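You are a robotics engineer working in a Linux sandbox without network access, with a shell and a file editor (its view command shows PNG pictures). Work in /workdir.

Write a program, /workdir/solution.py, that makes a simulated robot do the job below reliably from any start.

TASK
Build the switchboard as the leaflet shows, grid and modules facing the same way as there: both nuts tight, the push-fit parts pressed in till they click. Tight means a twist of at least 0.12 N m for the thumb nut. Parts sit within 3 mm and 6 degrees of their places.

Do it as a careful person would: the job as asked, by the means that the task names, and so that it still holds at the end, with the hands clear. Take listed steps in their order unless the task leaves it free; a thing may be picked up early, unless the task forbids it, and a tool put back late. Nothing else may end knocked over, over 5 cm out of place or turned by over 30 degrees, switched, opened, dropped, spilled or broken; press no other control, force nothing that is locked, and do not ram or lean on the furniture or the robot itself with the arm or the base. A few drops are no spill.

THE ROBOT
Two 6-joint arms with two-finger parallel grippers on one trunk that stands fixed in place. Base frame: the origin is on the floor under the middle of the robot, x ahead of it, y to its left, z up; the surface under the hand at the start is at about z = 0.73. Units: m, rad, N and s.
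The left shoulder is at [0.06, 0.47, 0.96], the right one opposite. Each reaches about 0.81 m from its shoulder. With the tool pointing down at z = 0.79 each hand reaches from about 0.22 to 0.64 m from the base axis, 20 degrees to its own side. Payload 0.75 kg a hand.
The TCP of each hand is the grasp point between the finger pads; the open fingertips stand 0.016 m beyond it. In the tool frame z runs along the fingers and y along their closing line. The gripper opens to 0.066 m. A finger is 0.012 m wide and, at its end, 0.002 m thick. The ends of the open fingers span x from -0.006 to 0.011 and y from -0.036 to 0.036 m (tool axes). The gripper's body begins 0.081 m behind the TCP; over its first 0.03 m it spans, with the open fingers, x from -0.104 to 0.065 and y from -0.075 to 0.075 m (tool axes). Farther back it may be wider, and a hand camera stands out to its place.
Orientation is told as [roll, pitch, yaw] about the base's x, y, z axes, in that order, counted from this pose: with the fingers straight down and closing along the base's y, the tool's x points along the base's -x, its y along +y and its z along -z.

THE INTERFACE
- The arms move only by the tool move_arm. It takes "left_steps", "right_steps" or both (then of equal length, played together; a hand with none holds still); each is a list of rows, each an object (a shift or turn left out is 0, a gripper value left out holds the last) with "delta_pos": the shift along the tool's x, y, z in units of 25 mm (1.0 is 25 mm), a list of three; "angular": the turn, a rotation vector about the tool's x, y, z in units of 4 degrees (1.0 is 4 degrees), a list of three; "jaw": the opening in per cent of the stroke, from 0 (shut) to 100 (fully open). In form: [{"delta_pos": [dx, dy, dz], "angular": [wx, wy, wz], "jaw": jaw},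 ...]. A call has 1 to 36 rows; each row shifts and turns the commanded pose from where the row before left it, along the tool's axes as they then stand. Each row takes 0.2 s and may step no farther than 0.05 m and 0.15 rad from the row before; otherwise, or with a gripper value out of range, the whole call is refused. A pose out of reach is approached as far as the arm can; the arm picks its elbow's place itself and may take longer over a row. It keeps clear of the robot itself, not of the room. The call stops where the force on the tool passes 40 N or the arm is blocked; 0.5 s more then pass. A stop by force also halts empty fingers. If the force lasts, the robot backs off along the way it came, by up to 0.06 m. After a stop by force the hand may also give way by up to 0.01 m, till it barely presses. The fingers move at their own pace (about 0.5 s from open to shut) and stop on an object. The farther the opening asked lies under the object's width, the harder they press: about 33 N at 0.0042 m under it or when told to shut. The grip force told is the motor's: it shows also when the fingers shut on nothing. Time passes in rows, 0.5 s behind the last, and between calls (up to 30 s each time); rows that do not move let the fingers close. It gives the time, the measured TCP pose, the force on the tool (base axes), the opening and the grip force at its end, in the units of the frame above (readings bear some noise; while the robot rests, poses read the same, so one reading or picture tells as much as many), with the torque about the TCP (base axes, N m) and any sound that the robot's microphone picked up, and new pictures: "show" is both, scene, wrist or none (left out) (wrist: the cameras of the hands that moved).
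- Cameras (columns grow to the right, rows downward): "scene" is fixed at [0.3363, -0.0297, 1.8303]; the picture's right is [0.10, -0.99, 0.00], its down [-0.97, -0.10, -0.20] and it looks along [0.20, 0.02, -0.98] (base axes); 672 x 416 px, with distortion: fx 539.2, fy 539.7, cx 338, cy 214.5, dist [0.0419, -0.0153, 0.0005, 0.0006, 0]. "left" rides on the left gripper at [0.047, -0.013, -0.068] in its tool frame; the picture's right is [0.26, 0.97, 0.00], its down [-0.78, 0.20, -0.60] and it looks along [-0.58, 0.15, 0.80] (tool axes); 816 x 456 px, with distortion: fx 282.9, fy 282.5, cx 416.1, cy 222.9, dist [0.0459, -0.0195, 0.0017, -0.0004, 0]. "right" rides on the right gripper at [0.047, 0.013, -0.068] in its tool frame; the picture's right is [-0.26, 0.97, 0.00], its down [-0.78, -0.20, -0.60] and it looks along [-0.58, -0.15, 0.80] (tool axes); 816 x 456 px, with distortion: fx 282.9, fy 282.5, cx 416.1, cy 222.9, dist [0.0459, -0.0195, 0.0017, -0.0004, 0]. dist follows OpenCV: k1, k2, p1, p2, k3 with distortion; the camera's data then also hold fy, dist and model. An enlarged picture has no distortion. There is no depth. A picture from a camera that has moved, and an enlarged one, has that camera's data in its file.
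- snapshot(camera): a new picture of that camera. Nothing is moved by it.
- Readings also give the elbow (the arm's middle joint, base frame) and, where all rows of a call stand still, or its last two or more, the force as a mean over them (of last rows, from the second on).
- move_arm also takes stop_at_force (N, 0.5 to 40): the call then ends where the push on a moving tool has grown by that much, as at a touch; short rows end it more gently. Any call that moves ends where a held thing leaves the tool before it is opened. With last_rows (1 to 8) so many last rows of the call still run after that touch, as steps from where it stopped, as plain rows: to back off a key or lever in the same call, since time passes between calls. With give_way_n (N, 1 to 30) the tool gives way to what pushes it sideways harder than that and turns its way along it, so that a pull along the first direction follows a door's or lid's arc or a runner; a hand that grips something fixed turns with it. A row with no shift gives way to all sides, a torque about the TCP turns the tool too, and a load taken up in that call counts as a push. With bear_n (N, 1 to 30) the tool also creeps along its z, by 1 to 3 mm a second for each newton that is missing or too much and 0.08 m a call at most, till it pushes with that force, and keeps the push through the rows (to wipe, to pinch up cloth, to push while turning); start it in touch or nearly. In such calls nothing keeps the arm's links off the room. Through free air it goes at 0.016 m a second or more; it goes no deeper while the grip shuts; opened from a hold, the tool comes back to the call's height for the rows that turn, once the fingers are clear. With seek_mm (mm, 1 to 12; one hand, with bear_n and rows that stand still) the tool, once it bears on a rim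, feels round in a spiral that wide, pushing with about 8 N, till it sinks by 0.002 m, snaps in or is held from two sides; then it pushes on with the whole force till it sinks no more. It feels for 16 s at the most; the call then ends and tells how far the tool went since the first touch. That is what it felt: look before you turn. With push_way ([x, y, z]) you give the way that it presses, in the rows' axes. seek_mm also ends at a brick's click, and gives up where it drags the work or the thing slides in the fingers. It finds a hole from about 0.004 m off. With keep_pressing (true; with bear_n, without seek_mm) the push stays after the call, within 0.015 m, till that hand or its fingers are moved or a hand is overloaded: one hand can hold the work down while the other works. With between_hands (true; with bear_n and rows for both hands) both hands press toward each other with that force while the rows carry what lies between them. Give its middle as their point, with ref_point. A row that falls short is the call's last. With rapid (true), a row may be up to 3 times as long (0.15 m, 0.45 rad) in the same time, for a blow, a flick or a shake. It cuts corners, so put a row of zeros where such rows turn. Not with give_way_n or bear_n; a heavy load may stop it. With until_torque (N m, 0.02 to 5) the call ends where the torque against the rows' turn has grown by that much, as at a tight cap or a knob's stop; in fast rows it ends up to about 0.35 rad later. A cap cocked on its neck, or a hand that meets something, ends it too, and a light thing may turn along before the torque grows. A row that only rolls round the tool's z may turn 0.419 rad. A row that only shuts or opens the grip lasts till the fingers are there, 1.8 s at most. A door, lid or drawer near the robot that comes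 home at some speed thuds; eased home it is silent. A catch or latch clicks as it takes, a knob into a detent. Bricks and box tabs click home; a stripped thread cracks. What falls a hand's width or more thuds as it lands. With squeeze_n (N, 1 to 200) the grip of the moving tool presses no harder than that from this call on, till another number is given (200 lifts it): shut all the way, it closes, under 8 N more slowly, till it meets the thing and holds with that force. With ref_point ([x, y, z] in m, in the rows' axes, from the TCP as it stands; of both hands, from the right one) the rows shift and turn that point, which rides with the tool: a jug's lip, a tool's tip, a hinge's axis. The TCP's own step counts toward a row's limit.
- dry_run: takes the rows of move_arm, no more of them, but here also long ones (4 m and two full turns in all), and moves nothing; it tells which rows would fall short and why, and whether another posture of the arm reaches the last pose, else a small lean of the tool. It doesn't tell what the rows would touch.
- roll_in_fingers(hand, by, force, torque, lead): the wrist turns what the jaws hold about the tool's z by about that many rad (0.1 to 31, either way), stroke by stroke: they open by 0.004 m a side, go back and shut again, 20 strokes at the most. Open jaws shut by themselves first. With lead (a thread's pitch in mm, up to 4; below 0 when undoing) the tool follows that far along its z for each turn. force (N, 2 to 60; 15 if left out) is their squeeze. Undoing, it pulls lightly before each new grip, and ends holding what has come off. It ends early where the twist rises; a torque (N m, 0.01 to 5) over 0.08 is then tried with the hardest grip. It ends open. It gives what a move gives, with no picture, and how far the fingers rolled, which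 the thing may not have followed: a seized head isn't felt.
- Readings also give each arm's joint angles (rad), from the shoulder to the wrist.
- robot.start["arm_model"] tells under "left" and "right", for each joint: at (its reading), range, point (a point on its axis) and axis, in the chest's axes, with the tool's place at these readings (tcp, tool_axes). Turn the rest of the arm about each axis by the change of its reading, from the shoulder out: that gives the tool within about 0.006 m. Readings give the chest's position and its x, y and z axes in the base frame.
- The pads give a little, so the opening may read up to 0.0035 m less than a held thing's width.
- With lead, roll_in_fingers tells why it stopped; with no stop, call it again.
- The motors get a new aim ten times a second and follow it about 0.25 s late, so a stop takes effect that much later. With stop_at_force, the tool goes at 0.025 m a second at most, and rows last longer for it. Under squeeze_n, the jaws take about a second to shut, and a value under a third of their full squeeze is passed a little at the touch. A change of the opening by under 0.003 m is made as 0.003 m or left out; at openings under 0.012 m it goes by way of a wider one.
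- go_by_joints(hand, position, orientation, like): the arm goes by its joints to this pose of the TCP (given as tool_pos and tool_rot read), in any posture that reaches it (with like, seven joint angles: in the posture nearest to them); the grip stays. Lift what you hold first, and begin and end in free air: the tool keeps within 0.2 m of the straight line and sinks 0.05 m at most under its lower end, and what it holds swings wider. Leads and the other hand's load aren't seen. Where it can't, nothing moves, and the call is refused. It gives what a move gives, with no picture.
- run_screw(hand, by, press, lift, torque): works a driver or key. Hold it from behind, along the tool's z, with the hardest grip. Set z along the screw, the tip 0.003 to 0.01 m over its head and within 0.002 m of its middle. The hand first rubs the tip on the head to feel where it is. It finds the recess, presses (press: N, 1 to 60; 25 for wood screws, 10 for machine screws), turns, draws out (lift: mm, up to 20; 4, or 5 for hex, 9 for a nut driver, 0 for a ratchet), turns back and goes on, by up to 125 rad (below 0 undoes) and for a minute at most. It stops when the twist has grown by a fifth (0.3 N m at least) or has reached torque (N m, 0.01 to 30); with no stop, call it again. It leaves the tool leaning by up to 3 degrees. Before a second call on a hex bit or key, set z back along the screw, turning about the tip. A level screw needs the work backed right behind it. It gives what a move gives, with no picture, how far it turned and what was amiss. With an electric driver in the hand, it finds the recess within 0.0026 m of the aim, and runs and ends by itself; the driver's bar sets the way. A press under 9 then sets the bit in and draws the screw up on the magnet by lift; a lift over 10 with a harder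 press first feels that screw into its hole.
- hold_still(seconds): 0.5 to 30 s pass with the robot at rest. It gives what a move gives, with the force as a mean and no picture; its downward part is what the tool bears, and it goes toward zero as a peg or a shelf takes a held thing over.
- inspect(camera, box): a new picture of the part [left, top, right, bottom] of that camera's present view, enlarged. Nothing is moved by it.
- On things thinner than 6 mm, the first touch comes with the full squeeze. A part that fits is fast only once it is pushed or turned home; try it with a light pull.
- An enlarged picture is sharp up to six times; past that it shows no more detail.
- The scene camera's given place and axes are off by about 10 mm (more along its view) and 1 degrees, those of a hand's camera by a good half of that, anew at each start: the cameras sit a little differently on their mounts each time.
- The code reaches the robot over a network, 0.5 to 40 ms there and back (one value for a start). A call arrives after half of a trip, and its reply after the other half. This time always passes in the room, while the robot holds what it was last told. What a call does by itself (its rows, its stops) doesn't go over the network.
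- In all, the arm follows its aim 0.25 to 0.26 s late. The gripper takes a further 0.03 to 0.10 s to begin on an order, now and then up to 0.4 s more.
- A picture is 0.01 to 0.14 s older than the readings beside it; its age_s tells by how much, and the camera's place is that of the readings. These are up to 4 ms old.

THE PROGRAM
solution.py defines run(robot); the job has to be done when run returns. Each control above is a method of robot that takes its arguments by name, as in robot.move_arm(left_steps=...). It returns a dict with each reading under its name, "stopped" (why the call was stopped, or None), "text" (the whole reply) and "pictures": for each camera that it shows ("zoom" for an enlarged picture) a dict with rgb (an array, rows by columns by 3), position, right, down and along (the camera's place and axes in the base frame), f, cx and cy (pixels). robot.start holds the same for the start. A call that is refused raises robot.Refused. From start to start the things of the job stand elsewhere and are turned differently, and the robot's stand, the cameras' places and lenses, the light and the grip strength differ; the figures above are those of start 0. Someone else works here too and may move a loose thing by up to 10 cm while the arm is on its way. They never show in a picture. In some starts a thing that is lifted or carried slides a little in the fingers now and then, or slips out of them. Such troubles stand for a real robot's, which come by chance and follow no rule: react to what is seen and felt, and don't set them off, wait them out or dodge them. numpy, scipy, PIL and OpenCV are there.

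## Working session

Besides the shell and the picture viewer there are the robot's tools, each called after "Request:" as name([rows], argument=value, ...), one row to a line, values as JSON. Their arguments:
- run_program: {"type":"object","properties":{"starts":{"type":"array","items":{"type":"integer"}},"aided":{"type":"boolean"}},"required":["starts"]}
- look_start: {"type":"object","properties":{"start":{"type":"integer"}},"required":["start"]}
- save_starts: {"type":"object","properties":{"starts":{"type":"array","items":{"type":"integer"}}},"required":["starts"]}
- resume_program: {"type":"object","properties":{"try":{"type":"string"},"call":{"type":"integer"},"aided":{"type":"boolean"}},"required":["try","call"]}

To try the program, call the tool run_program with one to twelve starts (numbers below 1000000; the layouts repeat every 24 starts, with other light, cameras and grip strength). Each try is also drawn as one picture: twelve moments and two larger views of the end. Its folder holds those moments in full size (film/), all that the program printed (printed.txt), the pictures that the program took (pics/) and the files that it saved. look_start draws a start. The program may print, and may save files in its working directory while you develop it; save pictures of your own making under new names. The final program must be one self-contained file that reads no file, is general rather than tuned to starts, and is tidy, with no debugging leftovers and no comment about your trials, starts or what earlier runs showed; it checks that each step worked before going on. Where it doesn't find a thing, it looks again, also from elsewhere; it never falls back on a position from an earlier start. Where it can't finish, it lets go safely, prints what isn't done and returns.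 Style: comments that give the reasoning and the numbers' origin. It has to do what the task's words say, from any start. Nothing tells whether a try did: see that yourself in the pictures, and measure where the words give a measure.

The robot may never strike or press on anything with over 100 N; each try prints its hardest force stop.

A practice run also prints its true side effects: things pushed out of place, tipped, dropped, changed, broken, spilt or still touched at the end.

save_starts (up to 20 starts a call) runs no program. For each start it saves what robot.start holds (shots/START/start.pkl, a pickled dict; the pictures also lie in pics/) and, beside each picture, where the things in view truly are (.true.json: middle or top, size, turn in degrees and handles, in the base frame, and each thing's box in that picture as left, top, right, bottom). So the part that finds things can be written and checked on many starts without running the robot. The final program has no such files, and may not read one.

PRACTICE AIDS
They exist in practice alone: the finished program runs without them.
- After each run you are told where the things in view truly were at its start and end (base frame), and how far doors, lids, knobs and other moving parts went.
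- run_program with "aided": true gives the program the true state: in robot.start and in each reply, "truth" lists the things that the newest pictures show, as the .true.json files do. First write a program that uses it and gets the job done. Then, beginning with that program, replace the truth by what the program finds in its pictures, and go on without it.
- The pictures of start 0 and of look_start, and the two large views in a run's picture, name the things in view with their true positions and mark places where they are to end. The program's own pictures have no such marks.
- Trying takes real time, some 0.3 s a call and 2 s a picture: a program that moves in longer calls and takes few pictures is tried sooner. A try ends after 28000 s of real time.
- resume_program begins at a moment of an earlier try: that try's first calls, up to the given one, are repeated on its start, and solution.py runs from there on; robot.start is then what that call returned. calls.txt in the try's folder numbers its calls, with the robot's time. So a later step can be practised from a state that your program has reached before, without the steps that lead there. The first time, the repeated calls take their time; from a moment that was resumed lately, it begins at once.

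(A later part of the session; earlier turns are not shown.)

```bash
cd /workdir && cat src/60_bench.py src/64_plan.py
```

```text
# --------------------------------------------------------------------------------------
# The bench: both arms, and where the parts are.
# --------------------------------------------------------------------------------------

KIT = [*LARGE, *[kind for kind, _, _ in WINDOWS], *BARS, "knob", "nut", "nut"]
# All that a hand can hide from the scene camera, with that camera's error added.
HAND_BLOCK = Shape([Solid([(x * a, y * b, z) for x, y, z in ((25, 55, 30), (110, 95, -70), (110, 60, -230))
                           for a in (-1, 1) for b in (-1, 1)], BLACK)], 4)
# Places (x, y on the arm's own side, degrees toward the middle) from which a hand camera overlooks the table.
LOOKOUTS = [(0.45, 0.15, 17), (0.52, 0.33, 85), (0.3, 0.33, 70), (0.28, 0.42, 0)]


class Part(Frame):
    def __init__(self, chart, kind):
        super().__init__(chart, None, pose(R=FACING), np.zeros(6), SHAPES[kind])
        self.kind = kind
        self.lost = True  # its pose is unknown
        self.fallen = False  # it may lie anyhow, and on other parts
        self.sought = False  # the hand cameras have looked for it in vain
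        self.earlier = self.whence = None  # the last scene picture from before it was lost, and its place then
        self.laid = 0 * UP  # where its top pointed as it was set down; a knob on its side hardly shows that
        self.guesses = []  # rival poses that a second view has yet to decide between
        self.score = 0.0  # how well it agreed with the last picture that had it in view
        self.missed = False  # the last picture that should have shown it did not
        self.seat = np.eye(4) if kind == "case" else None  # the seat in the case that it has been put in
        self.tries = 0  # how often it has been pressed or turned there
        self.shifts = 0  # how often it has been set down on the table

    def mislay(self):
        """Notes that the part has fallen, somewhere near its last pose."""
        self.put(None, raised(self.T, min(0.0, TABLE + 0.03 - self.p[2])), np.zeros(6))
        self.lost, self.fallen, self.laid, self.seat, self.tries = True, True, 0 * UP, None, 0


class Bench:
    def __init__(self, robot):
        self.robot, self.chart = robot, Chart()
        self.arms = [Arm(robot, self.chart, side) for side in ("left", "right")]
        self.scene = Frame(self.chart, None, Picture(robot.start["pictures"]["scene"]).T, spread_of((10, 10, 20), 1))
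        self.parts = [Part(self.chart, kind) for kind in KIT]
        self.case, self.grid = self.parts[:2]
        self.parked = set()
        self.view = self.overview = None  # the last hand picture and the last whole scene picture
        self.hands = []  # the bodies that the parked hands are in the latter

    def known(self):
        return [part for part in self.parts if not part.lost]

    def loose(self):
        return [part for part in self.known() if part.parent is None and part.kind not in LARGE]

    def bodies(self, *but):
        return [part.body for part in self.known() if part not in but]

    def held(self, arm):
        return next((part for part in self.known() if part.parent is arm.tool), None)

    def cross(self, arm, T, gap=None):
        """Goes up, across with 18 mm to spare over the tallest part, and down to T."""
        load, arm.trim = self.held(arm), np.zeros(6)
        points = hand_points(arm.gap)
        if load:
            points = np.vstack([points, apply(load.local, load.shape.hull)])
        level = max([TABLE + 0.05] + [apply(U, shape.hull)[:, 2].max() for shape, U in self.bodies(load)]) + 18 * MM
        start, end = (raised(U, max(0.0, level - apply(U, points)[:, 2].min())) for U in (arm.goal, T))
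        poses = arm.line(start) + arm.arc(start, end, (28 if load else 40) * MM)
        if end[2, 3] > T[2, 3]:
            poses += [end] + arm.line(T, start=end)
        if not arm.follow(poses, gap):
            raise Setback(f"the {load.kind} slipped out of the fingers" if load and arm.gap < 5 * MM
                          else f"the {arm.side} arm was stopped on its way")

    def park(self, arm):
        """Takes the arm out of the other one's way and of the scene camera's view."""
        if arm not in self.parked:
            self.cross(arm, tool_at((0.33, -0.49 * arm.sign, TABLE + 0.14), 0))
            self.parked.add(arm)

    def travel(self, arm, T, gap=None):
        for other in self.arms:
            if other is not arm:
                self.park(other)
        self.parked.discard(arm)
        self.cross(arm, T, gap)

    def study(self, picture, camera, hiding):
        for part in self.known():
            part.doubt(spread_of((0.1, 0.1, 0.01), (0.01, 0.01, 0.05)))
        scores = self.chart.learn(picture, camera, self.known(), hiding)
        seen = set()
        for part, score in scores.items():
            part.score = score
            # A part in its seat vouches for those that it is fitted to, which it may hide.
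            while score > AGREES and isinstance(part, Part):
                seen.add(part)
                part = part.parent
        for part in seen | {part for part in scores if picture.scale(part.p) < 0.9 * MM}:
            part.missed = part not in seen
        return seen

    def look(self, arm):
        """Takes a hand picture and gives the parts that are where the chart has them."""
        self.view = arm.picture()
        return self.study(self.view, arm.camera, [arm.tool.body])

    def zoom(self, wide, point, radius):
        """An enlarged scene picture round a point, with about 0.5 mm to a pixel."""
        wide.T = self.scene.T
        half = np.minimum(wide.size / wide.size[1] * max(0.1, radius + 0.02) / wide.scale(point), wide.size / 2 - 1)
        middle = np.clip(wide.project(point), half, wide.size - 1 - half)
        reply = self.robot.inspect(camera="scene", box=[round(v) for v in np.r_[middle - half, middle + half]])
        picture = Picture(reply["pictures"]["zoom"])
        picture.T = self.scene.T
        return picture

    def adopt(self, part, T, camera):
        """Notes where a camera has found a part; one that shows no facing keeps the one nearest to its last."""
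        if part.kind in TWO_WAY:
            T = min(T, T @ pose(R=rz(np.pi)), key=lambda U: norm(turn_of(inv(part.T) @ U)))
        part.lost = part.missed = False
        part.fallen = not stands(T)
        part.put(None, T, spread_of(10, 6) if part.fallen else on_table(50, 10))
        if part.fallen and apply(T, part.shape.hull)[:, 2].min() < TABLE + 2 * MM:
            part.put(None, T, spread_of((10, 10, 0.7), 4))
        self.chart.tie(part, camera)

    def search(self, wide, camera, hiding):
        """Looks for the lost parts in a picture, the large ones first."""
        self.search_standing(wide, camera, hiding)
        for part in self.parts:
            if part.lost:
                self.search_fallen(part, wide, camera, hiding)

    def search_standing(self, wide, camera, hiding):
        def lost(kind):
            return next((part for part in self.parts if part.lost and not part.fallen and part.kind == kind), None)
        # A side of a fallen part can pass for a smaller one that stands.
        wary = 0.15 * any(part.lost and part.fallen for part in self.parts)
        for wanted in filter(lost, dict.fromkeys(KIT)):
            shape = SHAPES[wanted]
            for place in likely_places(wide, shape, self.bodies() + hiding, 20):
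                if not lost(wanted):
                    break
                picture = self.zoom(wide, place, 1.3 * shape.radius) if camera is self.scene else wide
                score, T = outline_near(picture, wanted, place, self.bodies() + hiding)
                if score < 0.3 or picture.scale(place) > 1.2 * MM:
                    continue
                score, share, kind, T = identify(picture, wanted, T, self.bodies() + hiding)
                free = room(apply(T, shape.points), self.bodies()) > -2 * MM
                if lost(kind) and free and convincing(score - wary, share - wary):
                    self.adopt(lost(kind), T, camera)

    def search_fallen(self, part, wide, camera, hiding):
        shape, bodies, last = part.shape, self.bodies(), apply(part.T, part.shape.middle)
        overview, places, guesses = self.overview, [], []
        change = changes(overview, part.earlier or overview)

        def plausible(guess):
            """Among so many poses, false ones fit on other things; but there the scene is as it was before."""
            points = apply(guess.T, shape.middle + 0.7 * (shape.points - shape.middle))
            pixels = overview.project(points)
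            shown = overview.inside(pixels) & (cast(overview.eye, unit(points - overview.eye), self.hands)[3] < 0)
            if not part.earlier or shown.mean() < 0.5 or norm(points.mean(0) - part.whence) < shape.radius:
                return convincing(guess.score, guess.share)
            columns, rows = pixels[shown].round().astype(int).T
            return guess.score > 0.4 and guess.merit > 0.9 and change[rows, columns].mean() > 0.45

        for place in itertools.chain(changed_places(overview, change, shape, bodies, last, 4), [last],
                                     *[likely_places(wide, shape, bodies + hiding, 2, side) for side in (UP, -UP)]):
            new = all(norm(np.cross(place - other, unit(place - wide.eye))) > 0.01 for other in places)
            if new and wide.inside(wide.project(place)):
                places.append(place)
                picture = self.zoom(wide, place, 1.3 * shape.radius) if camera is self.scene else wide
                if picture.scale(place) < 1.2 * MM:
                    guesses += filter(plausible, tumbled_near(picture, part.kind, place, bodies, hiding))
                if any(guess.merit > 2.2 for guess in guesses):
                    break
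        guesses = [guess._replace(merit=guess.merit + 0.3 * guess.T[:3, 2] @ part.laid) for guess in guesses]
        part.guesses = sorted(guesses, key=lambda guess: -guess.merit)[:12]
        if guesses:
            self.adopt(part, part.guesses[0].T, camera)

    def confirm(self, wide, hiding):
        """Checks each known part that the scene camera has in view."""
        seen = set()
        for part in self.known():
            if part not in seen and part.parent is None and wide.inside(wide.project(part.p)):
                seen |= self.study(self.zoom(wide, part.p, part.shape.radius), self.scene, hiding)
        for part in seen:
            part.missed = False

    def follow_case(self, wide):
        """With other parts in it the case no longer looks like itself; the uppermost is sought round its last place."""
        top, was = [part for part in self.parts[:3] if part.seat is not None][-1], self.case.T
        edges = Edges(self.zoom(wide, top.p, 0.2), *top.body, self.bodies(top) + self.hands)
        for T in [was, *[flat(D @ was) for _, D in slide(edges, 0.11, np.arange(-30, 31, 3) * DEG, 3)], was]:
            if self.case.missed:
                self.case.put(None, T, on_table(10, 4))
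                self.confirm(wide, self.hands)

    def survey(self):
        """Brings the chart up to date: anything loose may have been moved meanwhile."""
        for arm in self.arms:
            self.park(arm)
        hands = self.hands = [(HAND_BLOCK, arm.tool.T) for arm in self.arms]
        wide = self.overview = Picture(self.robot.snapshot(camera="scene")["pictures"]["scene"])
        wide.T = self.scene.T
        self.confirm(wide, hands)
        laden = any(part.parent is self.case for part in self.parts)
        if laden and self.case.missed:
            self.follow_case(wide)
        for part in self.parts[laden:]:
            part.lost |= part.missed and part.parent is None
        if len(self.known()) < len(KIT):
            self.search(wide, self.scene, hands)
            self.confirm(wide, hands)
        for part in self.known():
            if not part.guesses:
                part.earlier, part.whence = wide, apply(part.T, part.shape.middle)

    def lookout(self, arm, x, y, degrees):
        self.travel(arm, tool_at((x, -arm.sign * y, TABLE + 0.13), arm.sign * degrees * DEG), STROKE)
        return self.look(arm)

    def scout(self):
        """Looks with the hand cameras for what the scene camera did not find."""
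        for place, arm in itertools.product(LOOKOUTS, self.arms):
            if len(self.known()) < len(KIT):
                self.lookout(arm, *place)
                self.search(self.view, arm.camera, [arm.tool.body])

    def find_mount(self, arm, picture):
        """Finds where the hand camera sits by the fingers in its picture; it may be 12 mm off its given place."""
        fingers, given = arm.tool.shape, picture.T @ inv(arm.mount)
        shifted = [settle(picture, fingers, given @ pose(shift), [spread_of(3, 0.01)])[1]
                   for shift in itertools.product(np.arange(-12, 13, 6) * MM, repeat=3)]
        T = max(shifted, key=lambda T: settle(picture, fingers, T, [spread_of(1, 0.3)])[0])
        arm.camera.put(arm.tool, arm.tool.T @ inv(T) @ picture.T, spread_of(4.5, 0.35))
        self.chart.learn(picture, arm.camera, [arm.tool])

    def calibrate(self, arm):
        """Measures the hand camera's place at three openings of the fingers, then the arm's errors by the parts."""
        for gap in STROKE, 0.7 * STROKE, 0.45 * STROKE:
            arm.grip(gap)
            picture = arm.picture()
            # Seen from the right place the fingers score over 0.93, from a wrong one up to 0.87.
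            if gap == STROKE or self.chart.learn(picture, arm.camera, [arm.tool])[arm.tool] < 0.9:
                self.find_mount(arm, picture)
        for place in LOOKOUTS[:2]:
            self.lookout(arm, *place)


# --------------------------------------------------------------------------------------
# Planning. With its tool upright an arm reaches 0.6 m from the shoulder. Case, grid and
# cover stand farther off, so they are pulled nearer, and what is in their way is moved first.
# --------------------------------------------------------------------------------------

Hold = collections.namedtuple("Hold", "cost arm grasp")
WORKPLACE = pose((0.345, 0, TABLE), FACING)  # as near as the robot's stand lets the fingers come
REACHED = 0.58  # x at which the middle of grid or cover can be gripped
# Where the fingertips are set to pull a large part, and where they are aimed in the pull (mm, its frame). The
# heavy case is pinched by its near wall; for grid and cover both fingers hook behind the near strip. The pull
# lifts the soft arm by up to 4 mm, which is all of the grid's thickness, so there they are aimed lower.
HOOKS = {"case": ((0, -70, 22), (0, -71, 22)), "grid": ((0, -42, 1), (0, -50, -2.5)), "cover": ((0, -36, 11), (0, -50, 10))}
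HAND_CORNERS = np.insert(hand_points(STROKE), 3, 1, axis=1)[ConvexHull(hand_points(STROKE)).vertices]
SPOTS = lattice((0.29, -0.5, TABLE), (0.57, 0.48, TABLE), 0.02)


def strain(arm, T):
    """A cost for holding the tool at T (a pose or an array of them) and over it; infinite where the arm cannot."""
    q, margin = arm.angles_for(T), arm.margin(T)
    x, _, z, _ = np.moveaxis(T @ HAND_CORNERS.T, -2, 0)
    wrist = T[..., :3, 3] - HAND * T[..., :3, 2]
    # The robot's stand reaches to x = 0.165 and 0.105 m above the table; the nearer wall is at y = 0.61.
    clear = ((x > 0.185) | (z > TABLE + 0.125)).all(-1) & (wrist[..., 0] > 0.215) & (np.abs(wrist[..., 1]) < 0.52)
    can = clear & (margin > 0) & (arm.margin(raised(T, 0.06)) > -0.15)
    return np.where(can, 6 * np.maximum(0, 0.3 - margin) + 0.3 * q[..., 3] ** 2 + 0.05 * q[..., 5] ** 2, np.inf)


def crowding(T, gap, bodies):
    """A cost for how near the open hand comes to bodies, table and walls; infinite where it touches."""
    points = apply(T, hand_points(gap))
    spare = room(points, bodies)
    if spare < 1 * MM or points[:, 2].min() < TABLE or np.abs(points[:, 1]).max() > 0.59:
        return np.inf
    return max(0.0, 1 - spare / (4 * MM))


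def turns_of(kind, T):
    """The poses in which a part lies as at T."""
    return np.array([T @ pose(R=rz(a * DEG)) for a in range(0, 360, 30 if kind in ROUND else 360)])


class Access:
    """How well a part can be taken in some holds, at each of many poses."""

    def __init__(self, holds, poses, bodies):
        self.holds, self.poses, self.bodies = holds, poses, bodies
        costs = [cost + strain(arm, poses @ grasp.T) for cost, arm, grasp in holds]
        self.costs = np.reshape(costs, (len(holds), len(poses)))
        self.least = self.costs.min(0, initial=np.inf)

    def hold(self, index):
        """The first of the four easiest holds at this pose that leaves room for the hand, or None."""
        for k in np.argsort(self.costs[:, index])[:4]:
            grasp = self.holds[k].grasp
            if self.costs[k, index] + crowding(self.poses[index] @ grasp.T, grasp.opening, self.bodies) < np.inf:
                return self.holds[k]
        return None


class Planner(Bench):
    def __init__(self, robot):
        super().__init__(robot)
        self.to_do, self.setbacks, self.dice = list(STEPS), 0, np.random.default_rng(0)

    def whim(self, part, *size):
        """A random cost that grows with the setbacks and the needless moves, so that a retry goes another way."""
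        return 0.7 * max(0, self.setbacks - 1, part.shifts - 3) * self.dice.random(*size)

    def seat_of(self, part):
        """Where the part is to go, in the case's frame."""
        return next(seat for kind, seat in self.to_do if kind == part.kind)

    def holds(self, part, candidates):
        """Those of the holds in which the part can be taken where it lies, the easiest first."""
        # Where the cover has fallen onto the modules, the fingertips may rest on them.
        touch = 2 * MM * (part.kind == "cover" and part.fallen)
        found, bodies = [], [(shape, raised(T, -touch)) for shape, T in self.bodies(part)]
        for cost, arm, grasp in candidates:
            cost += strain(arm, part.T @ grasp.T) + self.whim(part)
            if cost < np.inf:
                found.append(Hold(cost + crowding(part.T @ grasp.T, grasp.opening, bodies), arm, grasp))
        return sorted((hold for hold in found if hold.cost < np.inf), key=lambda hold: hold.cost)

    def any_holds(self, part):
        """The holds for moving a part; those from all sides only if it is fallen or hard to get at."""
        upright = part.kind in LARGE or not part.fallen
        holds = [Hold(g.cost, arm, g) for arm in self.arms for g in grasps_of(part.kind, False) if upright]
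        return self.holds(part, holds) or self.holds(part, [
            Hold(g.cost + 3 * (1 + down), arm, g) for g in tumbling_grasps(part.kind)
            for down in [(part.T @ g.T)[2, 2]] if down < -0.5 for arm in self.arms])

    def fitting_holds(self, part):
        """The holds in which the part can be put into its seat."""
        seats = turns_of(part.kind, (WORKPLACE if self.is_far(self.case) else self.case.T) @ self.seat_of(part))
        found = [Hold(grasp.cost + 1.5 * strain(arm, seats @ grasp.T).min(), arm, grasp)
                 for arm in self.arms for grasp in grasps_of(part.kind, True)]
        return sorted((hold for hold in found if hold.cost < np.inf), key=lambda hold: hold.cost)

    def is_far(self, part):
        limit = WORKPLACE[0, 3] + 0.04 if part is self.case else REACHED + 0.025
        return not part.lost and part.parent is None and part.p[0] > limit

    def haul(self, part, arm=None):
        """How a large part is pulled in: the arm, the tool's poses, and the part's pose at the end."""
        start = part.T if part.T[0, 1] > 0 else part.T @ pose(R=rz(np.pi))
        end = WORKPLACE if part is self.case else pose((REACHED, part.p[1], TABLE), FACING)
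        first, last = (apply(T, np.array(hook) * MM) for T, hook in zip((start, end), HOOKS[part.kind]))
        pinch = part is self.case
        # The case goes to the arm that faces its near wall least, for that one's pads lie flattest on it.
        arm = arm or min(self.arms, key=lambda a: (first - a.stand.p) @ start[:3, 1] if pinch else norm(first - a.stand.p))
        poses = []
        for share in np.linspace(0, 1, int(norm(last - first) / 0.01) + 2):
            tip = first + (share, share, share > 0) * (last - first)
            out = (tip - arm.stand.p) * (1, 1, 0)
            yaw = (1 - share) * yaw_of(start @ inv(end)) + arm.sign * np.pi / 2 * pinch
            # The tool points outward as far as it takes to keep the wrist within 0.58 m; that lowers the tips' near corners.
            way = unit(out) if pinch else rz(yaw)[:, 0]
            slant = np.clip((norm(out) - 0.578) / (HAND + TIP[2]) / (way @ unit(out)), 0, 0.85)
            lean = np.r_[UP * 5 * MM * slant, np.arcsin(slant) * np.cross(way, UP)]
            poses.append(twist_pose(lean, tip) @ tool_at(tip, yaw))
        return arm, poses, end @ inv(start) @ part.T

    def lane(self, part):
        """Points that the part and the hand pass through while it is pulled in; it swings into line on the way."""
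        _, poses, end = self.haul(part)
        block = lattice(part.shape.low + (0, 0, 5 * MM), part.shape.high * (1, 1, 0) + (0, 0, 5 * MM), 0.012)
        points = [apply(pose(p, R), block) for p in np.linspace(part.p, end[:3, 3], 12) for R in (part.T[:3, :3], end[:3, :3])]
        points = np.vstack(points + [apply(T, hand_points(36 * MM)) for T in poses])
        return points[points[:, 2] < TABLE + 0.05]

    def in_the_way(self, part):
        lane = self.lane(part)
        return [other for other in self.loose() if room(lane, [other.body]) < 12 * MM]

    def next_holds(self, part, up):
        """The holds that take a part further when this side of it is up: into its seat, or onto a better side."""
        if up[2] > 0.5:
            return self.fitting_holds(part)
        return [Hold(0, arm, grasp) for grasp in tumbling_grasps(part.kind) for ups in [sides_up(part.kind, grasp)]
                if up in ups and max(other[2] for other in ups) > up[2] for arm in self.arms]

    def spot_for(self, part, holds):
        """One of the holds, and a free place to set the part down in it, from which it is easily taken further."""
        taken = [apply(T, shape.points) for shape, T in self.bodies(part)]
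        taken += [self.lane(large) for large in self.parts[:3] if self.is_far(large)]
        spare = cKDTree(np.vstack(taken)[:, :2]).query(SPOTS[:, :2])[0] - norm(part.shape.high[:2])
        spots, spare = SPOTS[spare > 0.018], spare[spare > 0.018]
        places = np.array([pose(spot, rz(angle * DEG)) for spot in spots for angle in range(0, 360, 30)]).reshape(-1, 4, 4)
        # Short ways, the scene camera's view (the middle) and room for the fingers are preferred.
        liking = 2 * norm(spots - part.p) + 2 * np.abs(spots[:, 1]) + 100 * np.maximum(0, 0.035 + 0.03 * part.fallen - spare)
        # Just beyond the case both arms can work, so that place is kept for handing parts over.
        liking += 4 * (norm(spots - WORKPLACE[:3, 3] - (0.125, 0.02, 0)) < 0.12)
        able = collections.defaultdict(list)
        for hold in holds:
            for up in sides_up(part.kind, hold.grasp):
                able[up].append(hold)
        for up in sorted(able, key=lambda up: -up[2]):
            poses = places @ part.shape.lying(up)
            now, later = (Access(holds, poses, self.bodies(part)) for holds in (able[up][:60], self.next_holds(part, up)))
            costs = now.least + np.minimum(later.least, 15) + np.repeat(liking, 12) + self.whim(part, len(poses))
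            ranking = np.argsort(costs)[:200]
            # Only for want of a better place does it go to one where neighbours keep the hand from taking it further.
            for index in filter(now.hold, itertools.chain(filter(later.hold, ranking), ranking)):
                return now.hold(index), poses[index]
        raise Setback(f"there is no free place for the {part.kind}")
```

```bash
cd /workdir && cat src/68_hands.py src/70_build.py src/90_run.py; cat w/ex.py w/ld.py
```

```text
# --------------------------------------------------------------------------------------
# Handling: picking parts up, setting them down, and pulling the large ones nearer.
# --------------------------------------------------------------------------------------

class Hands(Planner):
    gripped = 0.0  # the opening at which the fingers closed on the part that they hold

    def expect(self, arm, part):
        self.verify(arm, part, self.look(arm))

    def verify(self, arm, part, seen):
        """If a part agrees poorly with the last picture, it or the case that it is in may have been nudged."""
        if part not in seen or part.score < 0.6:
            (part if part.parent is None else self.case).doubt(on_table(5, 3))
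            # The dark sides of fallen parts show poorly in the hand's shadow.
            if part not in self.study(self.view, arm.camera, [arm.tool.body]) and not (part.fallen and part.score > 0.33):
                part.missed, part.lost = True, part.fallen
                raise Setback(f"the {part.kind} is not where it was")

    def regard(self, arm, part):
        """A look that also measures how the part sits in the fingers; it may have slid between them, or out."""
        part.doubt(spread_of((0.7, 0.2, 0.7), (0.7, 1.5, 0.7)), arm.tool.T[:3, :3])
        if arm.gap > self.gripped - 3 * MM:
            seen = self.look(arm)
            if part in seen:
                return seen
            pads, others = arm.tool.T @ pose(TIP), self.bodies(part) + [arm.tool.body]
            starts = [pads @ pose((x * MM, 0, z * MM), ry(angle * DEG)) @ inv(pads) @ part.T
                      for x in (-4, 0, 4) for z in (-3, 1, 5) for angle in (-20, -10, 0, 10, 20)]
            score, T = max((settle(self.view, part.shape, T, [spread_of(1.5, 4), spread_of(0.7, 1.5)], others)
                            for T in starts), key=lambda fit: fit[0])
            if score > AGREES:
                part.put(arm.tool, T, spread_of(0.7, 1.5))
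                seen = self.study(self.view, arm.camera, [arm.tool.body])
                if part in seen:
                    return seen
        raise Setback(f"the {part.kind} is not in the fingers as it should be")

    def examine(self, part):
        """Looks closely at a fallen part, or for it where it fell; the scene camera cannot tell its height."""
        back = pose((0.02, 0, -0.13 if part.lost or part.kind in LARGE else -0.09))
        views = [(strain(arm, T) + abs(lean) / 20 + self.whim(part), arm, T) for arm in self.arms
                 for yaw, lean in itertools.product(range(0, 360, 30), range(-40, 41, 20))
                 for T in [tool_at(apply(part.T, part.shape.middle), yaw * DEG, lean * DEG) @ back]]
        cost, arm, T = min(views, key=lambda view: view[0])
        if cost == np.inf:
            return
        self.travel(arm, T, STROKE)
        part.lost = True
        self.look(arm)
        others = self.bodies() + [arm.tool.body]
        relief = Relief(part.shape, apply(part.T, part.shape.middle), self.bodies())

        def refit(T):
            """At an edge of other parts it may lie on top or beside them, so the heights between are tried."""
            low, high = (relief.lodged(T, self.scene.p, play)[:3, 3] for play in (2 * MM, -2 * MM))
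            return max((settle(self.view, part.shape, pose(p, T[:3, :3]), [on_table(3, 3), on_table(1, 1)], others)
                        for p in np.linspace(low, high, int(norm(high - low) / (2.5 * MM) + 1.5))), key=lambda fit: fit[0])

        fits = [refit(guess.T) for guess in part.guesses]
        both = [(first.merit + second.merit, second.T) for first, second
                in zip(part.guesses, judged(self.view, part.shape, fits, others)) if second.score > 0.3]
        if both:
            self.adopt(part, max(both, key=lambda guess: guess[0])[1], arm.camera)
        else:
            self.search_fallen(part, self.view, arm.camera, [arm.tool.body])
        part.guesses = []
        self.study(self.view, arm.camera, [arm.tool.body])

    def pick(self, part, hold):
        _, arm, grasp = hold
        # Wide open, the fingers hide less of the part.
        self.travel(arm, short_of(part.T @ grasp.T, 45 * MM), max(grasp.opening, 40 * MM))
        self.expect(arm, part)
        arm.follow(arm.line(short_of(part.T @ grasp.T, 16 * MM), 12 * MM), grasp.opening)
        self.expect(arm, part)
        if not arm.reach(part.T @ grasp.T, 1.3 * MM):
            raise Setback(f"the fingers did not get round the {part.kind}")
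        arm.grip(0)
        # The pads give by up to 3.5 mm.
        if not -4.5 * MM < arm.gap - grasp.width < 2 * MM:
            arm.grip(grasp.opening)
            raise Setback(f"the fingers did not close on the {part.kind}")
        self.gripped = arm.gap
        # The closing fingers centre the part between them.
        aside = apply(inv(arm.tool.T) @ part.T @ grasp.T, TIP)[1]
        part.put(arm.tool, pose(-aside * arm.tool.T[:3, 1]) @ part.T, spread_of(1, 2))
        arm.follow(arm.line(raised(arm.goal, 20 * MM), 8 * MM))
        self.regard(arm, part)

    def let_go(self, arm, by=10 * MM):
        """Opens the fingers by so much and lifts them clear."""
        arm.grip(arm.gap + by, squeeze_n=200)
        arm.follow(arm.line(raised(arm.goal, 40 * MM), 12 * MM))

    def set_down(self, arm, part, T):
        self.travel(arm, raised(T, 15 * MM) @ inv(part.local))
        try:
            self.regard(arm, part)
        except Setback:
            part.fallen = True
        arm.reach(raised(T, 0.5 * MM) @ inv(part.local), 2 * MM)
        part.put(None, part.T if part.fallen else flat(part.T), on_table(1.5, 3))
        part.shifts += 1
        # How a fallen part has come to lie, and which way it faces, is looked at afresh.
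        part.lost, part.laid = part.fallen, T[:3, 2]
        self.let_go(arm)
        self.look(arm)

    def move_aside(self, parts):
        """Moves the easiest of these parts to a free place, or a neighbour that keeps the fingers from them."""
        neighbours = [other for other in self.loose() if min(norm(other.p - part.p) for part in parts) < 0.08]
        for group in parts, neighbours:
            options = [(holds, part) for part in group for holds in [self.any_holds(part)] if holds]
            if options:
                holds, part = min(options, key=lambda option: option[0][0].cost)
                hold, T = self.spot_for(part, holds)
                self.pick(part, hold)
                return self.set_down(hold.arm, part, T)
        raise Setback(f"the {parts[0].kind} cannot be gripped where it lies")

    def pull_in(self, part):
        arm, poses, _ = self.haul(part)
        self.travel(arm, raised(poses[0], 50 * MM), STROKE)
        self.expect(arm, part)
        arm, poses, end = self.haul(part, arm)
        pinch = part is self.case
        arm.follow(arm.line(raised(poses[0], 30 * MM), 6 * MM), 36 * MM)
        if not arm.reach(poses[0], 2 * MM):
            raise Setback(f"the fingers did not get behind the edge of the {part.kind}")
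        if pinch:
            # The full squeeze of the slanted pads would tip the case up.
            arm.grip(0, squeeze_n=15)
        arm.follow(poses)
        # The tool trails its command under the pull; it must not catch up as it lifts off.
        trail = (arm.tool.p - poses[-1][:3, 3]) * (1, 1, 0)
        arm.regain()
        part.put(None, pose(trail) @ end, on_table(10, 6))
        arm.follow(arm.line(pose(trail + (0 if pinch else 12 * MM, 0, 0)) @ poses[-1], 5 * MM))
        self.let_go(arm, 20 * MM * pinch)
        arm.follow(arm.line(raised(arm.goal, 50 * MM)), STROKE)
        self.expect(arm, part)


# --------------------------------------------------------------------------------------
# Building.
# --------------------------------------------------------------------------------------

# Heights over its seat (mm): where a part meets its socket, and how far the hand brings it down. A nut
# meets its thread at 5; under 4.5 the fingers that hold the cover would stand on the modules.
HEIGHTS = {"grid": (15, 0.5), "nut": (11, 6), "cover": (4, 6), "knob": (8, 0),
           **dict.fromkeys(BARS, (5.8, 0)), **dict.fromkeys(MODULES, (12, 0))}
WOUND = 2.8  # rad that the wrist can roll either way
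TIGHT = 0.19  # N m, as a mean of three readings: the 0.12 that are asked, 0.04 of the wrist's own friction, and a margin


class Builder(Hands):
    def base_of(self, part):
        """The part that this one is fitted into."""
        kind = "grid" if part.kind in MODULES | {"cover"} else "regulator" if part.kind == "knob" else "case"
        return next(other for other in self.parts if other.kind == kind)

    def home_of(self, part):
        base = self.base_of(part)
        return base.T @ inv(base.seat) @ self.seat_of(part)

    def height_of(self, part):
        return part.p[2] - self.home_of(part)[2, 3]

    def offset_of(self, part):
        """How far the part's corners are beside their places."""
        if part.kind in ROUND:
            return norm((part.p - self.home_of(part)[:3, 3])[:2])
        foot = part.shape.hull * (1, 1, 0)
        return np.abs(apply(inv(self.home_of(part)) @ part.T, foot) - foot)[:, :2].max()

    def covers(self, part):
        """Whether this is the cover, lying in its seat; the fingers cannot get round it there."""
        return part.kind == "cover" and self.offset_of(part) < 3 * MM and self.height_of(part) < 2.2 * MM

    def insert(self, arm, part):
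        """Brings the held part into its socket and lets go; True if that is all that it needs."""
        base, (entry, depth) = self.base_of(part), np.array(HEIGHTS[part.kind]) * MM
        facing = min(turns_of(part.kind, np.eye(4)), key=lambda F: strain(arm, self.home_of(part) @ F @ inv(part.local)))

        def over(height):
            return raised(self.home_of(part), height) @ facing @ inv(part.local)

        def misfit():
            self.verify(arm, base, self.regard(arm, part))
            return self.offset_of(part)

        def on_rim():
            misfit()
            return self.height_of(part) > entry - 2 * MM

        self.travel(arm, over(entry + 30 * MM))
        arm.clicked = False
        misfit()
        arm.follow(arm.line(over(entry + 9 * MM), 8 * MM))
        misfit()
        for attempt in range(4):
            for count in range(8):
                arm.land(over(depth if depth > entry else entry + 3.5 * MM))
                # The sockets leave 0.5 mm a side, and their rounded edges lead a little more.
                if misfit() < (0.45 + 0.08 * count) * MM:
                    break
            if depth > entry:
                break
            arm.land(over(entry - 4 * MM), run_up=False)
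            if on_rim():
                arm.regain()
                arm.rub((2.5 + attempt / 2) * MM, part.p)
                arm.regain()
                if on_rim():
                    continue
            arm.follow(arm.line(over(depth), 3 * MM))
            break
        else:
            raise Setback(f"the {part.kind} stays on the rim of its socket")
        if depth == 0:
            self.click(arm, part)
        arm.regain()
        part.seat, part.fallen = self.seat_of(part), False
        self.withdraw(arm, part, arm.clicked or part is self.grid)
        return arm.clicked or part is self.grid and self.height_of(part) < 1.5 * MM

    def withdraw(self, arm, part, home):
        """Leaves a part in the case, at home or above it; the touch may have shifted the case a little."""
        part.put(self.base_of(part), self.home_of(part), spread_of((0.6, 0.6, 0.2), (0.1, 0.1, 0.4)))
        if not home:
            part.put(part.parent, raised(part.T, (5 if part.kind == "nut" else 2) * MM), spread_of((0.6, 0.6, 2), 1))
        self.case.doubt(on_table(2, 1))
        self.let_go(arm, 6 * MM)
        arm.grip(50 * MM)
        self.expect(arm, part)

    def click(self, arm, part):
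        """Presses harder and harder; push fits take up to 25 N, and the robot stops at 40."""
        for force in range(0, 41, 4):
            if arm.clicked or arm.force[2] > 33 or not arm.push(force, part.p):
                break

    def press(self, part):
        """Presses a part home with both fingertips, near the edges of its top where it has no controls."""
        _, arm, grasp = self.fitting_holds(part)[0]
        facing = min(turns_of(part.kind, np.eye(4)), key=lambda F: strain(arm, part.T @ F @ grasp.T))
        points = apply(grasp.T, hand_points(0))
        top = facing @ raised(grasp.T, part.shape.solids[0].corners[:, 2].max() - points[:, 2].min())

        def touch():
            arm.reach(raised(part.T @ top, 3 * MM), 1 * MM)
            arm.land(part.T @ top, run_up=False)

        self.travel(arm, raised(part.T @ top, 15 * MM), grasp.width - 7 * MM)
        self.expect(arm, part)
        arm.clicked = False
        touch()
        arm.rub(5 * MM, part.p)
        # The rubbing leaves the tips off the middle, where their push would cock the part.
        arm.regain()
        touch()
        self.click(arm, part)
        arm.regain()
        arm.follow(arm.line(raised(arm.goal, 5 * MM)))
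        self.withdraw(arm, part, arm.clicked)
        # Silent under the full push, it is either held up by a rim or was home already.
        if not arm.clicked and self.height_of(part) > 0.8 * MM:
            raise Setback(f"the {part.kind} did not click")

    def tighten(self, nut):
        """Runs a nut down in strokes of nearly a turn, about seven of them, and then tightens it."""
        arm = min(self.arms, key=lambda a: norm(nut.p - a.stand.p))

        def astride(wrist, inward=0.0):
            T = pose(self.home_of(nut)[:3, 3] + UP * (3.5 * MM + TIP[2]), DOWN)
            return T @ pose(R=rz(wrist - arm.sign * arm.angles_for(T)[5])) @ pose((-inward, 0, 0))

        def straddle(T):
            if arm.miss(T) > 1.3 * MM and not arm.reach(T, 0.8 * MM):
                raise Setback("the fingers did not get round the nut")
            arm.regain()

        def release():
            arm.grip(30 * MM, squeeze_n=200)
            self.case.doubt(on_table(1.5, 1))
            nut.doubt(spread_of((0, 0, 0.6), 0))
            self.expect(arm, nut)

        self.travel(arm, raised(astride(-WOUND), 20 * MM), 30 * MM)
        self.expect(arm, nut)
        snug = tight = False
        for _ in range(14):
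            if snug or self.height_of(nut) < 0.15 * MM:
                # The wrist's axis runs near the pads' edge; under the full twist the nut needs their middle.
                straddle(astride(min(arm.sign * arm.aim[5], WOUND - 0.8), 2.5 * MM))
                tight = self.twist(arm)
                release()
                if tight:
                    break
            straddle(astride(arm.sign * arm.aim[5]))
            arm.roll(-WOUND - arm.sign * arm.aim[5])
            straddle(astride(-WOUND))
            # A light grip lets the pads slip before the fast stroke could strip the thread.
            arm.grip(0, squeeze_n=16)
            snug = not arm.roll(2 * WOUND, 0.4 if self.height_of(nut) > 1.3 * MM else 0.2, until_torque=0.06)
            release()
        self.let_go(arm, 0)
        if not tight or self.height_of(nut) > 1.5 * MM:
            raise Setback("the nut did not come tight on the grid")

    def twist(self, arm):
        """Turns a nut in small steps with the full grip; a seated one resists by about 1 N m a radian."""
        arm.grip(0, squeeze_n=200)
        torques = []
        # The pads slip over the knurl's corners and bite again on its flats; under 13 mm they are sliding off.
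        while len(torques) < 15 and sum(torques[-3:]) < 3 * TIGHT and arm.gap > 13 * MM:
            arm.roll(0.05)
            torques.append(arm.torque[2])
        return sum(torques[-3:]) >= 3 * TIGHT

    def advance(self):
        """Does the leaflet's next step, or one thing that has to come before it."""
        for part in self.loose():
            if part.fallen:
                return self.move_aside([part])
        kind, seat = self.to_do[0]
        for part in self.known():
            if part.kind == kind and part.fallen and self.covers(part):
                part.seat, part.fallen = seat, False
                part.put(self.grid, part.T, spread_of(0.6, 0.5))
        part = next((part for part in self.known() if part.seat is seat), None)
        done = False
        if part is None:
            parts = [part for part in self.known() if part.kind == kind and part.parent is None]
            if not parts or self.case.lost or self.case.missed:
                raise Setback(f"the {'case' if parts else kind} is not to be seen")
            for large in self.case, parts[0]:
                if large.kind in LARGE and self.is_far(large):
                    others = self.in_the_way(large)
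                    return self.move_aside(others) if others else self.pull_in(large)
            options = [(hold, part) for part in parts for hold in self.holds(part, self.fitting_holds(part))[:1]]
            hold, part = min(options, key=lambda option: option[0].cost, default=(None, None))
            if not hold or hold.cost > 5:
                return self.move_aside(parts)
            self.pick(part, hold)
            done = self.insert(hold.arm, part)
        if not done:
            part.tries += 1
            # A part that will not go home is taken out and put in anew; nuts and cover stay while they are in place.
            if part.tries > 2 and (part.missed or not (kind == "nut" or self.covers(part))):
                return part.mislay()
            (self.tighten if kind == "nut" else self.press)(part)
        self.to_do.pop(0)

    def free_hands(self):
        """After a setback: lifts the hands clear, and sets down what they still hold."""
        for arm in self.arms:
            part = self.held(arm)
            if part and arm.gap > self.gripped - 4 * MM:
                arm.follow(arm.line(raised(arm.goal, 30 * MM), 8 * MM))
                hold = Hold(0, arm, Grasp(inv(part.local), arm.gap, arm.gap + 12 * MM, 0))
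                self.set_down(arm, part, self.spot_for(part, [hold])[1])
            elif arm not in self.parked:
                if part:
                    part.mislay()
                self.let_go(arm, 6 * MM)

    def prepare(self):
        self.survey()
        for arm in self.arms:
            self.calibrate(arm)

    def take_stock(self):
        """Surveys the table, and looks more closely and from elsewhere for what has fallen or is lost."""
        self.survey()
        for part in self.parts:
            if part.guesses or part.lost and part.fallen and not part.sought:
                self.examine(part)
        if any(part.lost and (not part.sought or part.kind in ("case", self.to_do[0][0])) for part in self.parts):
            self.scout()
        for part in self.parts:
            part.sought = part.lost

    def build(self):
        """Works through the leaflet; a step is given up after ten setbacks or thirty moves."""
        moves, setback = 0, False
        while self.to_do and self.setbacks < 10 and moves < 30:
            steps = len(self.to_do)
            try:
                if setback:
                    self.free_hands()
                self.take_stock()
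                self.advance()
                setback = False
            except Setback as error:
                print(f"Setback: {error}.")
                setback = True
            moves, self.setbacks = (moves + 1, self.setbacks + setback) if len(self.to_do) == steps else (0, 0)

    def retire(self):
        """Leaves the hands empty and clear of the work."""
        try:
            if self.to_do:
                self.free_hands()
            for arm in self.arms:
                self.park(arm)
        except (Setback, self.robot.Refused) as error:
            print(f"The hands could not be cleared: {error}.")


def run(robot):
    builder = Builder(robot)
    try:
        builder.prepare()
        builder.build()
    except (Setback, robot.Refused) as error:
        print(f"Stopped: {error}.")
    finally:
        builder.retire()
    print("Not done: " + ", ".join(kind for kind, _ in builder.to_do) if builder.to_do else "The switchboard is built.")
# ex.py RUN... : replays scene search + examine offline
exec(open('/workdir/w/ld.py').read())
say=lambda *a:None
def mkpic(d,rgb=None):
    pic=Picture.__new__(Picture);pic.__dict__.update(d);pic.rgb=(pic.rgb if rgb is None else rgb).astype(np.float32);pic.blurs={};return pic
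def loadtn(path):
    d=pickle.load(open(path,'rb'))
    sh=lambda n: HAND_BLOCK if n=='block' else SHAPES[n] if isinstance(n,str) else finger_shape(round(n,4))
    d['bodies']=[(sh(n),T) for n,T in d['bodies']];d['hiding']=[(sh(n),T) for n,T in d['hiding']];d['pic']=mkpic(d['pic']);return d
exec(re.search(r'def tumbled_near.*?\n\n\n',open('/workdir/src/25_search.py').read()+'\n\n',re.S).group(0))
def events(d):
    L=open(d+'/out.txt').read().split('\n');tn=[];ev=None
    for l in L:
        w=l.split()
        if '## survey' in l: tn=[];ev=None
        if ' tumbled ' in l and not ev: tn.append('%s/tn_%04d_%s.pkl'%(d,int(w[0]),w[3]))
        if '## examine' in l: ev=(int(w[0]),re.search(r'examine (.*)@',l).group(1))
        if '===== advance' in l and ev and int(w[0])<=ev[0]+3: yield ev[0],ev[1],tn,int(w[0])
def err(p,T,tr):
    if not tr: return '?'
    m=apply(T,p.shape.middle);t=min(tr,key=lambda t:norm(m-t['centre']))
    return '%s t%d/%d'%(np.round((m-OFF-t['centre'])*1e3).astype(int),tilt_of(T)/DEG,t.get('tilt') or 0)
for a in sys.argv[1:]:
  run,*only=a.split(':')
  for d in sorted(glob.glob('/workdir/runs/%s*'%run.replace('_','_start'))):
    LOG=pickle.load(open(d+'/log.pkl','rb'))
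    for call,kind,tn,c in events(d):
        if only and str(call) not in only: continue
        t0=time.time();J=restore('%s/cp_%d.pkl'%(d,c),None)
        e=[e for e in LOG if e['call']==call+2 and 'pic' in e]
        if not e: continue
        e=e[-1];view=mkpic(e['pic'],cv2.imread('%s/v%04d.jpg'%(d,call+2))[:,:,::-1])
        ds=[x for x in map(loadtn,tn) if x['kind']==kind]
        if not ds: continue
        cand=[p for p in J.parts if p.kind==kind and p.parent is None]
        p=max(cand,key=lambda p:p.lost+min([norm(p.p-T[:3,3]) for s,T in ds[0]['bodies'] if s is p.shape]+[1]))
        case=[t for t in e['truth'] if 'case' in t['name']];OFF=(J.case.p-case[0]['centre'])*(1,1,0) if case else 0
        tr=ds[0]['truth'];old='lost' if p.lost else err(p,p.T,tr)+' s%d'%(p.score*100)
        arm=min(J.arms,key=lambda a:norm(a.camera.p-view.eye));arms=J.arms;J.arms=[arm];view.T=arm.camera.T
        G=[g for x in ds for g in tumbled_near(x['pic'],kind,x['place'],x['bodies'],x['hiding']) if g.score>.4 and g.merit>.9 and (not tr or min(norm(apply(g.T,p.shape.middle)-t['centre']) for t in tr)<.04)]
        p.guesses=sorted(G,key=lambda g:-g.merit)[:12];p.lost=True
        if G: J.adopt(p,p.guesses[0].T,J.scene)
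        first=err(p,p.T,tr) if G else '-'
        if only:
            for g in p.guesses: print('    ',err(p,g.T,tr),np.round(g[:3],2))
        J.travel=lambda *a:None;J.look=lambda arm:None;J.view=view;J.overview=ds[0]['pic'];J.hands=[];p.earlier=None
        J.examine(p);J.arms=arms;J.setbacks=1
        new='lost' if p.lost else err(p,p.T,tr)+' s%d holds %d'%(p.score*100,len(J.any_holds(p)))
        print(d[-12:].replace('start',''),call,kind,'| old',old,'| scene',first,'| new',new,'%.0fs'%(time.time()-t0),flush=True)
import os,sys,glob
os.chdir('/workdir/w')
src=''.join(open(f).read() for f in sorted(glob.glob('/workdir/src/*.py')))+open('/workdir/dev/draw.py').read()+open('/workdir/dev/harness.py').read()
exec(compile(src,'sol','exec'))
print=builtins.print
def cp(run,call): return restore('/workdir/runs/%s/cp_%d.pkl'%(run.replace('_','_start'),call),None)
```

```bash
cd /workdir && export OMP_NUM_THREADS=1 && (python w/ex.py 044_108 044_109 044_110 044_111 > /tmp/a.txt 2>&1 & python w/ex.py 044_112 044_113 044_114 044_115 > /tmp/b.txt 2>&1; wait; cat /tmp/a.txt /tmp/b.txt)
```

```text
044_108 514 grid | old [-1  0  0] t11/11 s76 | scene [-1  0  0] t10/11 | new [-1  0  0] t10/11 s75 holds 29 33s
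044_108 595 nut | old [ 1  1 -7] t91/90 s88 | scene [-1  0  0] t90/90 | new [  3   3 -13] t91/90 s88 holds 0 6s
044_108 637 nut | old [ 1 -1  1] t91/90 s81 | scene [ 1 -1  1] t90/90 | new [ 1 -1  1] t90/90 s67 holds 37 1s
044_108 678 nut | old [ 0 -1  1] t92/90 s55 | scene [ 0 -1  1] t90/90 | new [ 0 -1  1] t87/90 s56 holds 42 1s
044_108 720 nut | old [ 1 -1  0] t0/180 s85 | scene [ 1 -1  0] t0/180 | new [ 1 -1  0] t0/180 s80 holds 129 1s
044_108 1190 regulator | old [-13 -10 -37] t89/0 s38 | scene [ 0 -1  0] t0/0 | new [ 0 -1  1] t1/0 s83 holds 67 13s
044_109 257 black bar | old [-1  1  0] t0/0 s76 | scene [0 0 0] t0/0 | new [-1  1  0] t0/0 s77 holds 11 6s
044_109 558 nut | old [ 1 -1  0] t0/0 s85 | scene [1 0 0] t0/0 | new [ 1 -1  0] t0/0 s83 holds 14 2s
044_109 929 outlet | old [-1  0  0] t89/90 s92 | scene [-1  1  0] t90/90 | new [-1  0  0] t89/90 s93 holds 47 6s
044_109 979 outlet | old ? s88 | scene ? | new ? s55 holds 60 15s
044_109 1348 fuse | old [ 2 -1  1] t0/0 s81 | scene [ 1 -1  1] t0/0 | new [ 2 -1  1] t0/0 s81 holds 47 2s
044_109 1442 cover | old [ 0 -1  0] t8/8 s64 | scene [1 4 7] t4/8 | new [ 0 -1  0] t8/8 s68 holds 72 40s
044_109 1478 cover | old ? s56 | scene ? | new ? s64 holds 71 42s
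044_109 1515 cover | old [0 0 1] t2/3 s69 | scene [ 0 -1  3] t4/3 | new [-1  0  0] t2/3 s64 holds 72 42s
044_109 1548 cover | old ? s55 | scene ? | new ? s80 holds 30 35s
044_109 1604 cover | old [2 0 0] t0/0 s77 | scene [ 1 -1  0] t0/0 | new [1 0 0] t0/0 s76 holds 28 5s
044_109 1694 knob | old [ 0 -1  1] t177/180 s86 | scene [ 0 -1  0] t179/180 | new [ 1  0 -1] t175/180 s81 holds 114 9s
044_109 1723 knob | old [ 0 -1  0] t91/93 s53 | scene [ 0 -1  0] t90/93 | new [ 0 -1  0] t91/93 s53 holds 48 1s
044_109 1748 knob | old [ 1 -1  0] t90/93 s58 | scene [ 1 -1  0] t90/93 | new [ 1 -1  0] t88/93 s61 holds 69 1s
044_109 1781 knob | old [ 2 -1  0] t89/93 s63 | scene [ 1 -1  0] t90/93 | new [ 2 -1  0] t89/93 s64 holds 66 2s
044_109 1809 knob | old [ 1 -2  0] t94/93 s70 | scene [ 0 -1  0] t90/93 | new [ 0 -2  0] t94/93 s63 holds 66 1s
044_109 1839 knob | old [ 1 -2  0] t92/93 s77 | scene [ 1 -2  0] t90/93 | new [ 1 -2  0] t92/93 s72 holds 69 1s
044_109 1867 knob | old [ 0 -2  0] t0/0 s65 | scene [ 1 -2  0] t0/0 | new [ 0 -2  0] t0/0 s61 holds 112 1s
044_110 540 grid | old [-1  0  0] t11/12 s76 | scene [ 0  0 -2] t9/12 | new [-1  0  0] t11/12 s75 holds 30 23s
044_110 615 nut | old [ 0  1 -3] t36/36 s86 | scene [-1  1  5] t28/36 | new [ 1  2 -4] t36/36 s86 holds 78 2s
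044_110 658 nut | old [0 1 0] t0/0 s82 | scene [-1  1  0] t0/0 | new [0 1 0] t0/0 s78 holds 122 2s
044_110 1300 pilot | old [0 1 0] t90/90 s73 | scene [0 1 0] t90/90 | new [0 1 0] t90/90 s74 holds 37 2s
044_110 1332 pilot | old [0 0 0] t0/0 s92 | scene [0 1 0] t0/0 | new [0 0 0] t0/0 s92 holds 34 2s
044_110 1468 cover | old [0 1 1] t2/3 s72 | scene [-1  2 11] t0/3 | new [0 1 1] t2/3 s71 holds 68 34s
044_110 1544 cover | old [0 0 0] t9/9 s80 | scene [0 1 4] t9/9 | new [ 0  0 -1] t9/9 s79 holds 69 30s
044_110 1639 knob | old ? s86 | scene ? | new ? s85 holds 20 1s
044_110 1670 knob | old [0 1 0] t90/93 s53 | scene [-1  0  0] t90/93 | new [0 1 0] t90/93 s50 holds 50 1s
044_110 1718 knob | old [-1  0  0] t90/93 s58 | scene [-1  0  0] t90/93 | new [-1  0  0] t90/93 s57 holds 50 1s
044_110 1743 knob | old [-1  2  0] t90/93 s58 | scene [-1  1  0] t90/93 | new [-1  2  0] t90/93 s54 holds 42 1s
044_110 1780 knob | old [-1  0  0] t91/93 s68 | scene [-1  0  0] t90/93 | new [-1  0  0] t92/93 s70 holds 41 1s
044_110 1805 knob | old [-2  0  1] t90/93 s63 | scene [-1  1  0] t90/93 | new [-2  0  1] t90/93 s61 holds 53 1s
044_110 1842 knob | old [-2  0  0] t92/93 s62 | scene [-1  0  0] t90/93 | new [-2  0  0] t92/93 s62 holds 50 1s
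044_110 1870 knob | old [0 0 0] t0/0 s63 | scene [-1  0  0] t0/0 | new [-1  0  0] t0/0 s57 holds 132 1s
044_111 347 black bar | old [ 0  4 -8] t49/48 s45 | scene [1 1 1] t48/48 | new [ 1  0 -1] t49/48 s77 holds 20 7s
044_112 128 black bar | old [ 1 -1  0] t90/90 s67 | scene [ 1 -2  0] t90/90 | new [ 1 -1  0] t90/90 s68 holds 35 15s
044_112 160 black bar | old [1 0 0] t0/0 s83 | scene [ 0 -1  0] t0/0 | new [1 0 0] t0/0 s84 holds 37 2s
044_112 427 grid | old [0 1 1] t1/0 s73 | scene [ 1  2 13] t3/0 | new [0 1 1] t1/0 s69 holds 36 25s
044_112 817 outlet | old [-22   0 -32] t89/40 s46 | scene [ 0 -1 -2] t40/40 | new [ 0 -1  0] t40/40 s96 holds 25 13s
044_112 888 outlet | old [ -9 -22  -9] t87/39 s65 | scene [ 0  0 -1] t38/39 | new [0 0 1] t39/39 s96 holds 30 22s
044_112 909 outlet | old [ -4 -30 -20] t103/39 s54 | scene [ 0  0 -1] t38/39 | new [0 0 0] t38/39 s94 holds 32 21s
044_112 956 outlet | old [ -5  14 -25] t89/13 s44 | scene [0 0 0] t13/13 | new [0 0 1] t12/13 s93 holds 29 20s
044_113 948 switch | old [ 1 -2  8] t76/90 s87 | scene [ 0 -1 -2] t89/90 | new [0 0 2] t89/90 s79 holds 26 9s
044_113 1011 switch | old [-1  0  1] t174/174 s75 | scene [0 0 1] t174/174 | new [-1  0  1] t174/174 s75 holds 45 17s
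044_113 1037 switch | old [-1  0  1] t174/174 s74 | scene [0 0 1] t174/174 | new [-1  0  1] t174/174 s73 holds 46 17s
044_113 1082 switch | old ? s76 | scene ? | new ? s77 holds 35 25s
044_113 1118 switch | old ? s31 | scene ? | new ? s87 holds 47 24s
044_113 1142 switch | old ? s90 | scene ? | new ? s90 holds 47 24s
044_113 1498 cover | old ? s39 | scene ? | new ? s81 holds 38 44s
044_113 1530 cover | old [0 1 0] t8/8 s67 | scene [0 1 1] t8/8 | new [0 1 0] t8/8 s66 holds 71 29s
044_113 1562 cover | old ? s46 | scene ? | new ? s74 holds 34 39s
044_113 1605 cover | old [0 0 0] t0/1 s80 | scene [-1  0  1] t0/1 | new [-1  0  0] t0/1 s80 holds 12 26s
044_114 237 red bar | old [ 2 -1 -9] t126/57 s78 | scene [-1  0  0] t128/57 | new [ 0  0 -1] t126/57 s87 holds 0 8s
044_114 259 red bar | old [ 1  1 -9] t127/57 s76 | scene [-1  1  0] t126/57 | new [-1 -1  2] t125/57 s78 holds 14 8s
044_115 334 black bar | old [18  0 -9] t98/90 s57 | scene [ 2  4 14] t151/90 | new [ 1 -2 16] t149/90 s60 holds 41 8s
```

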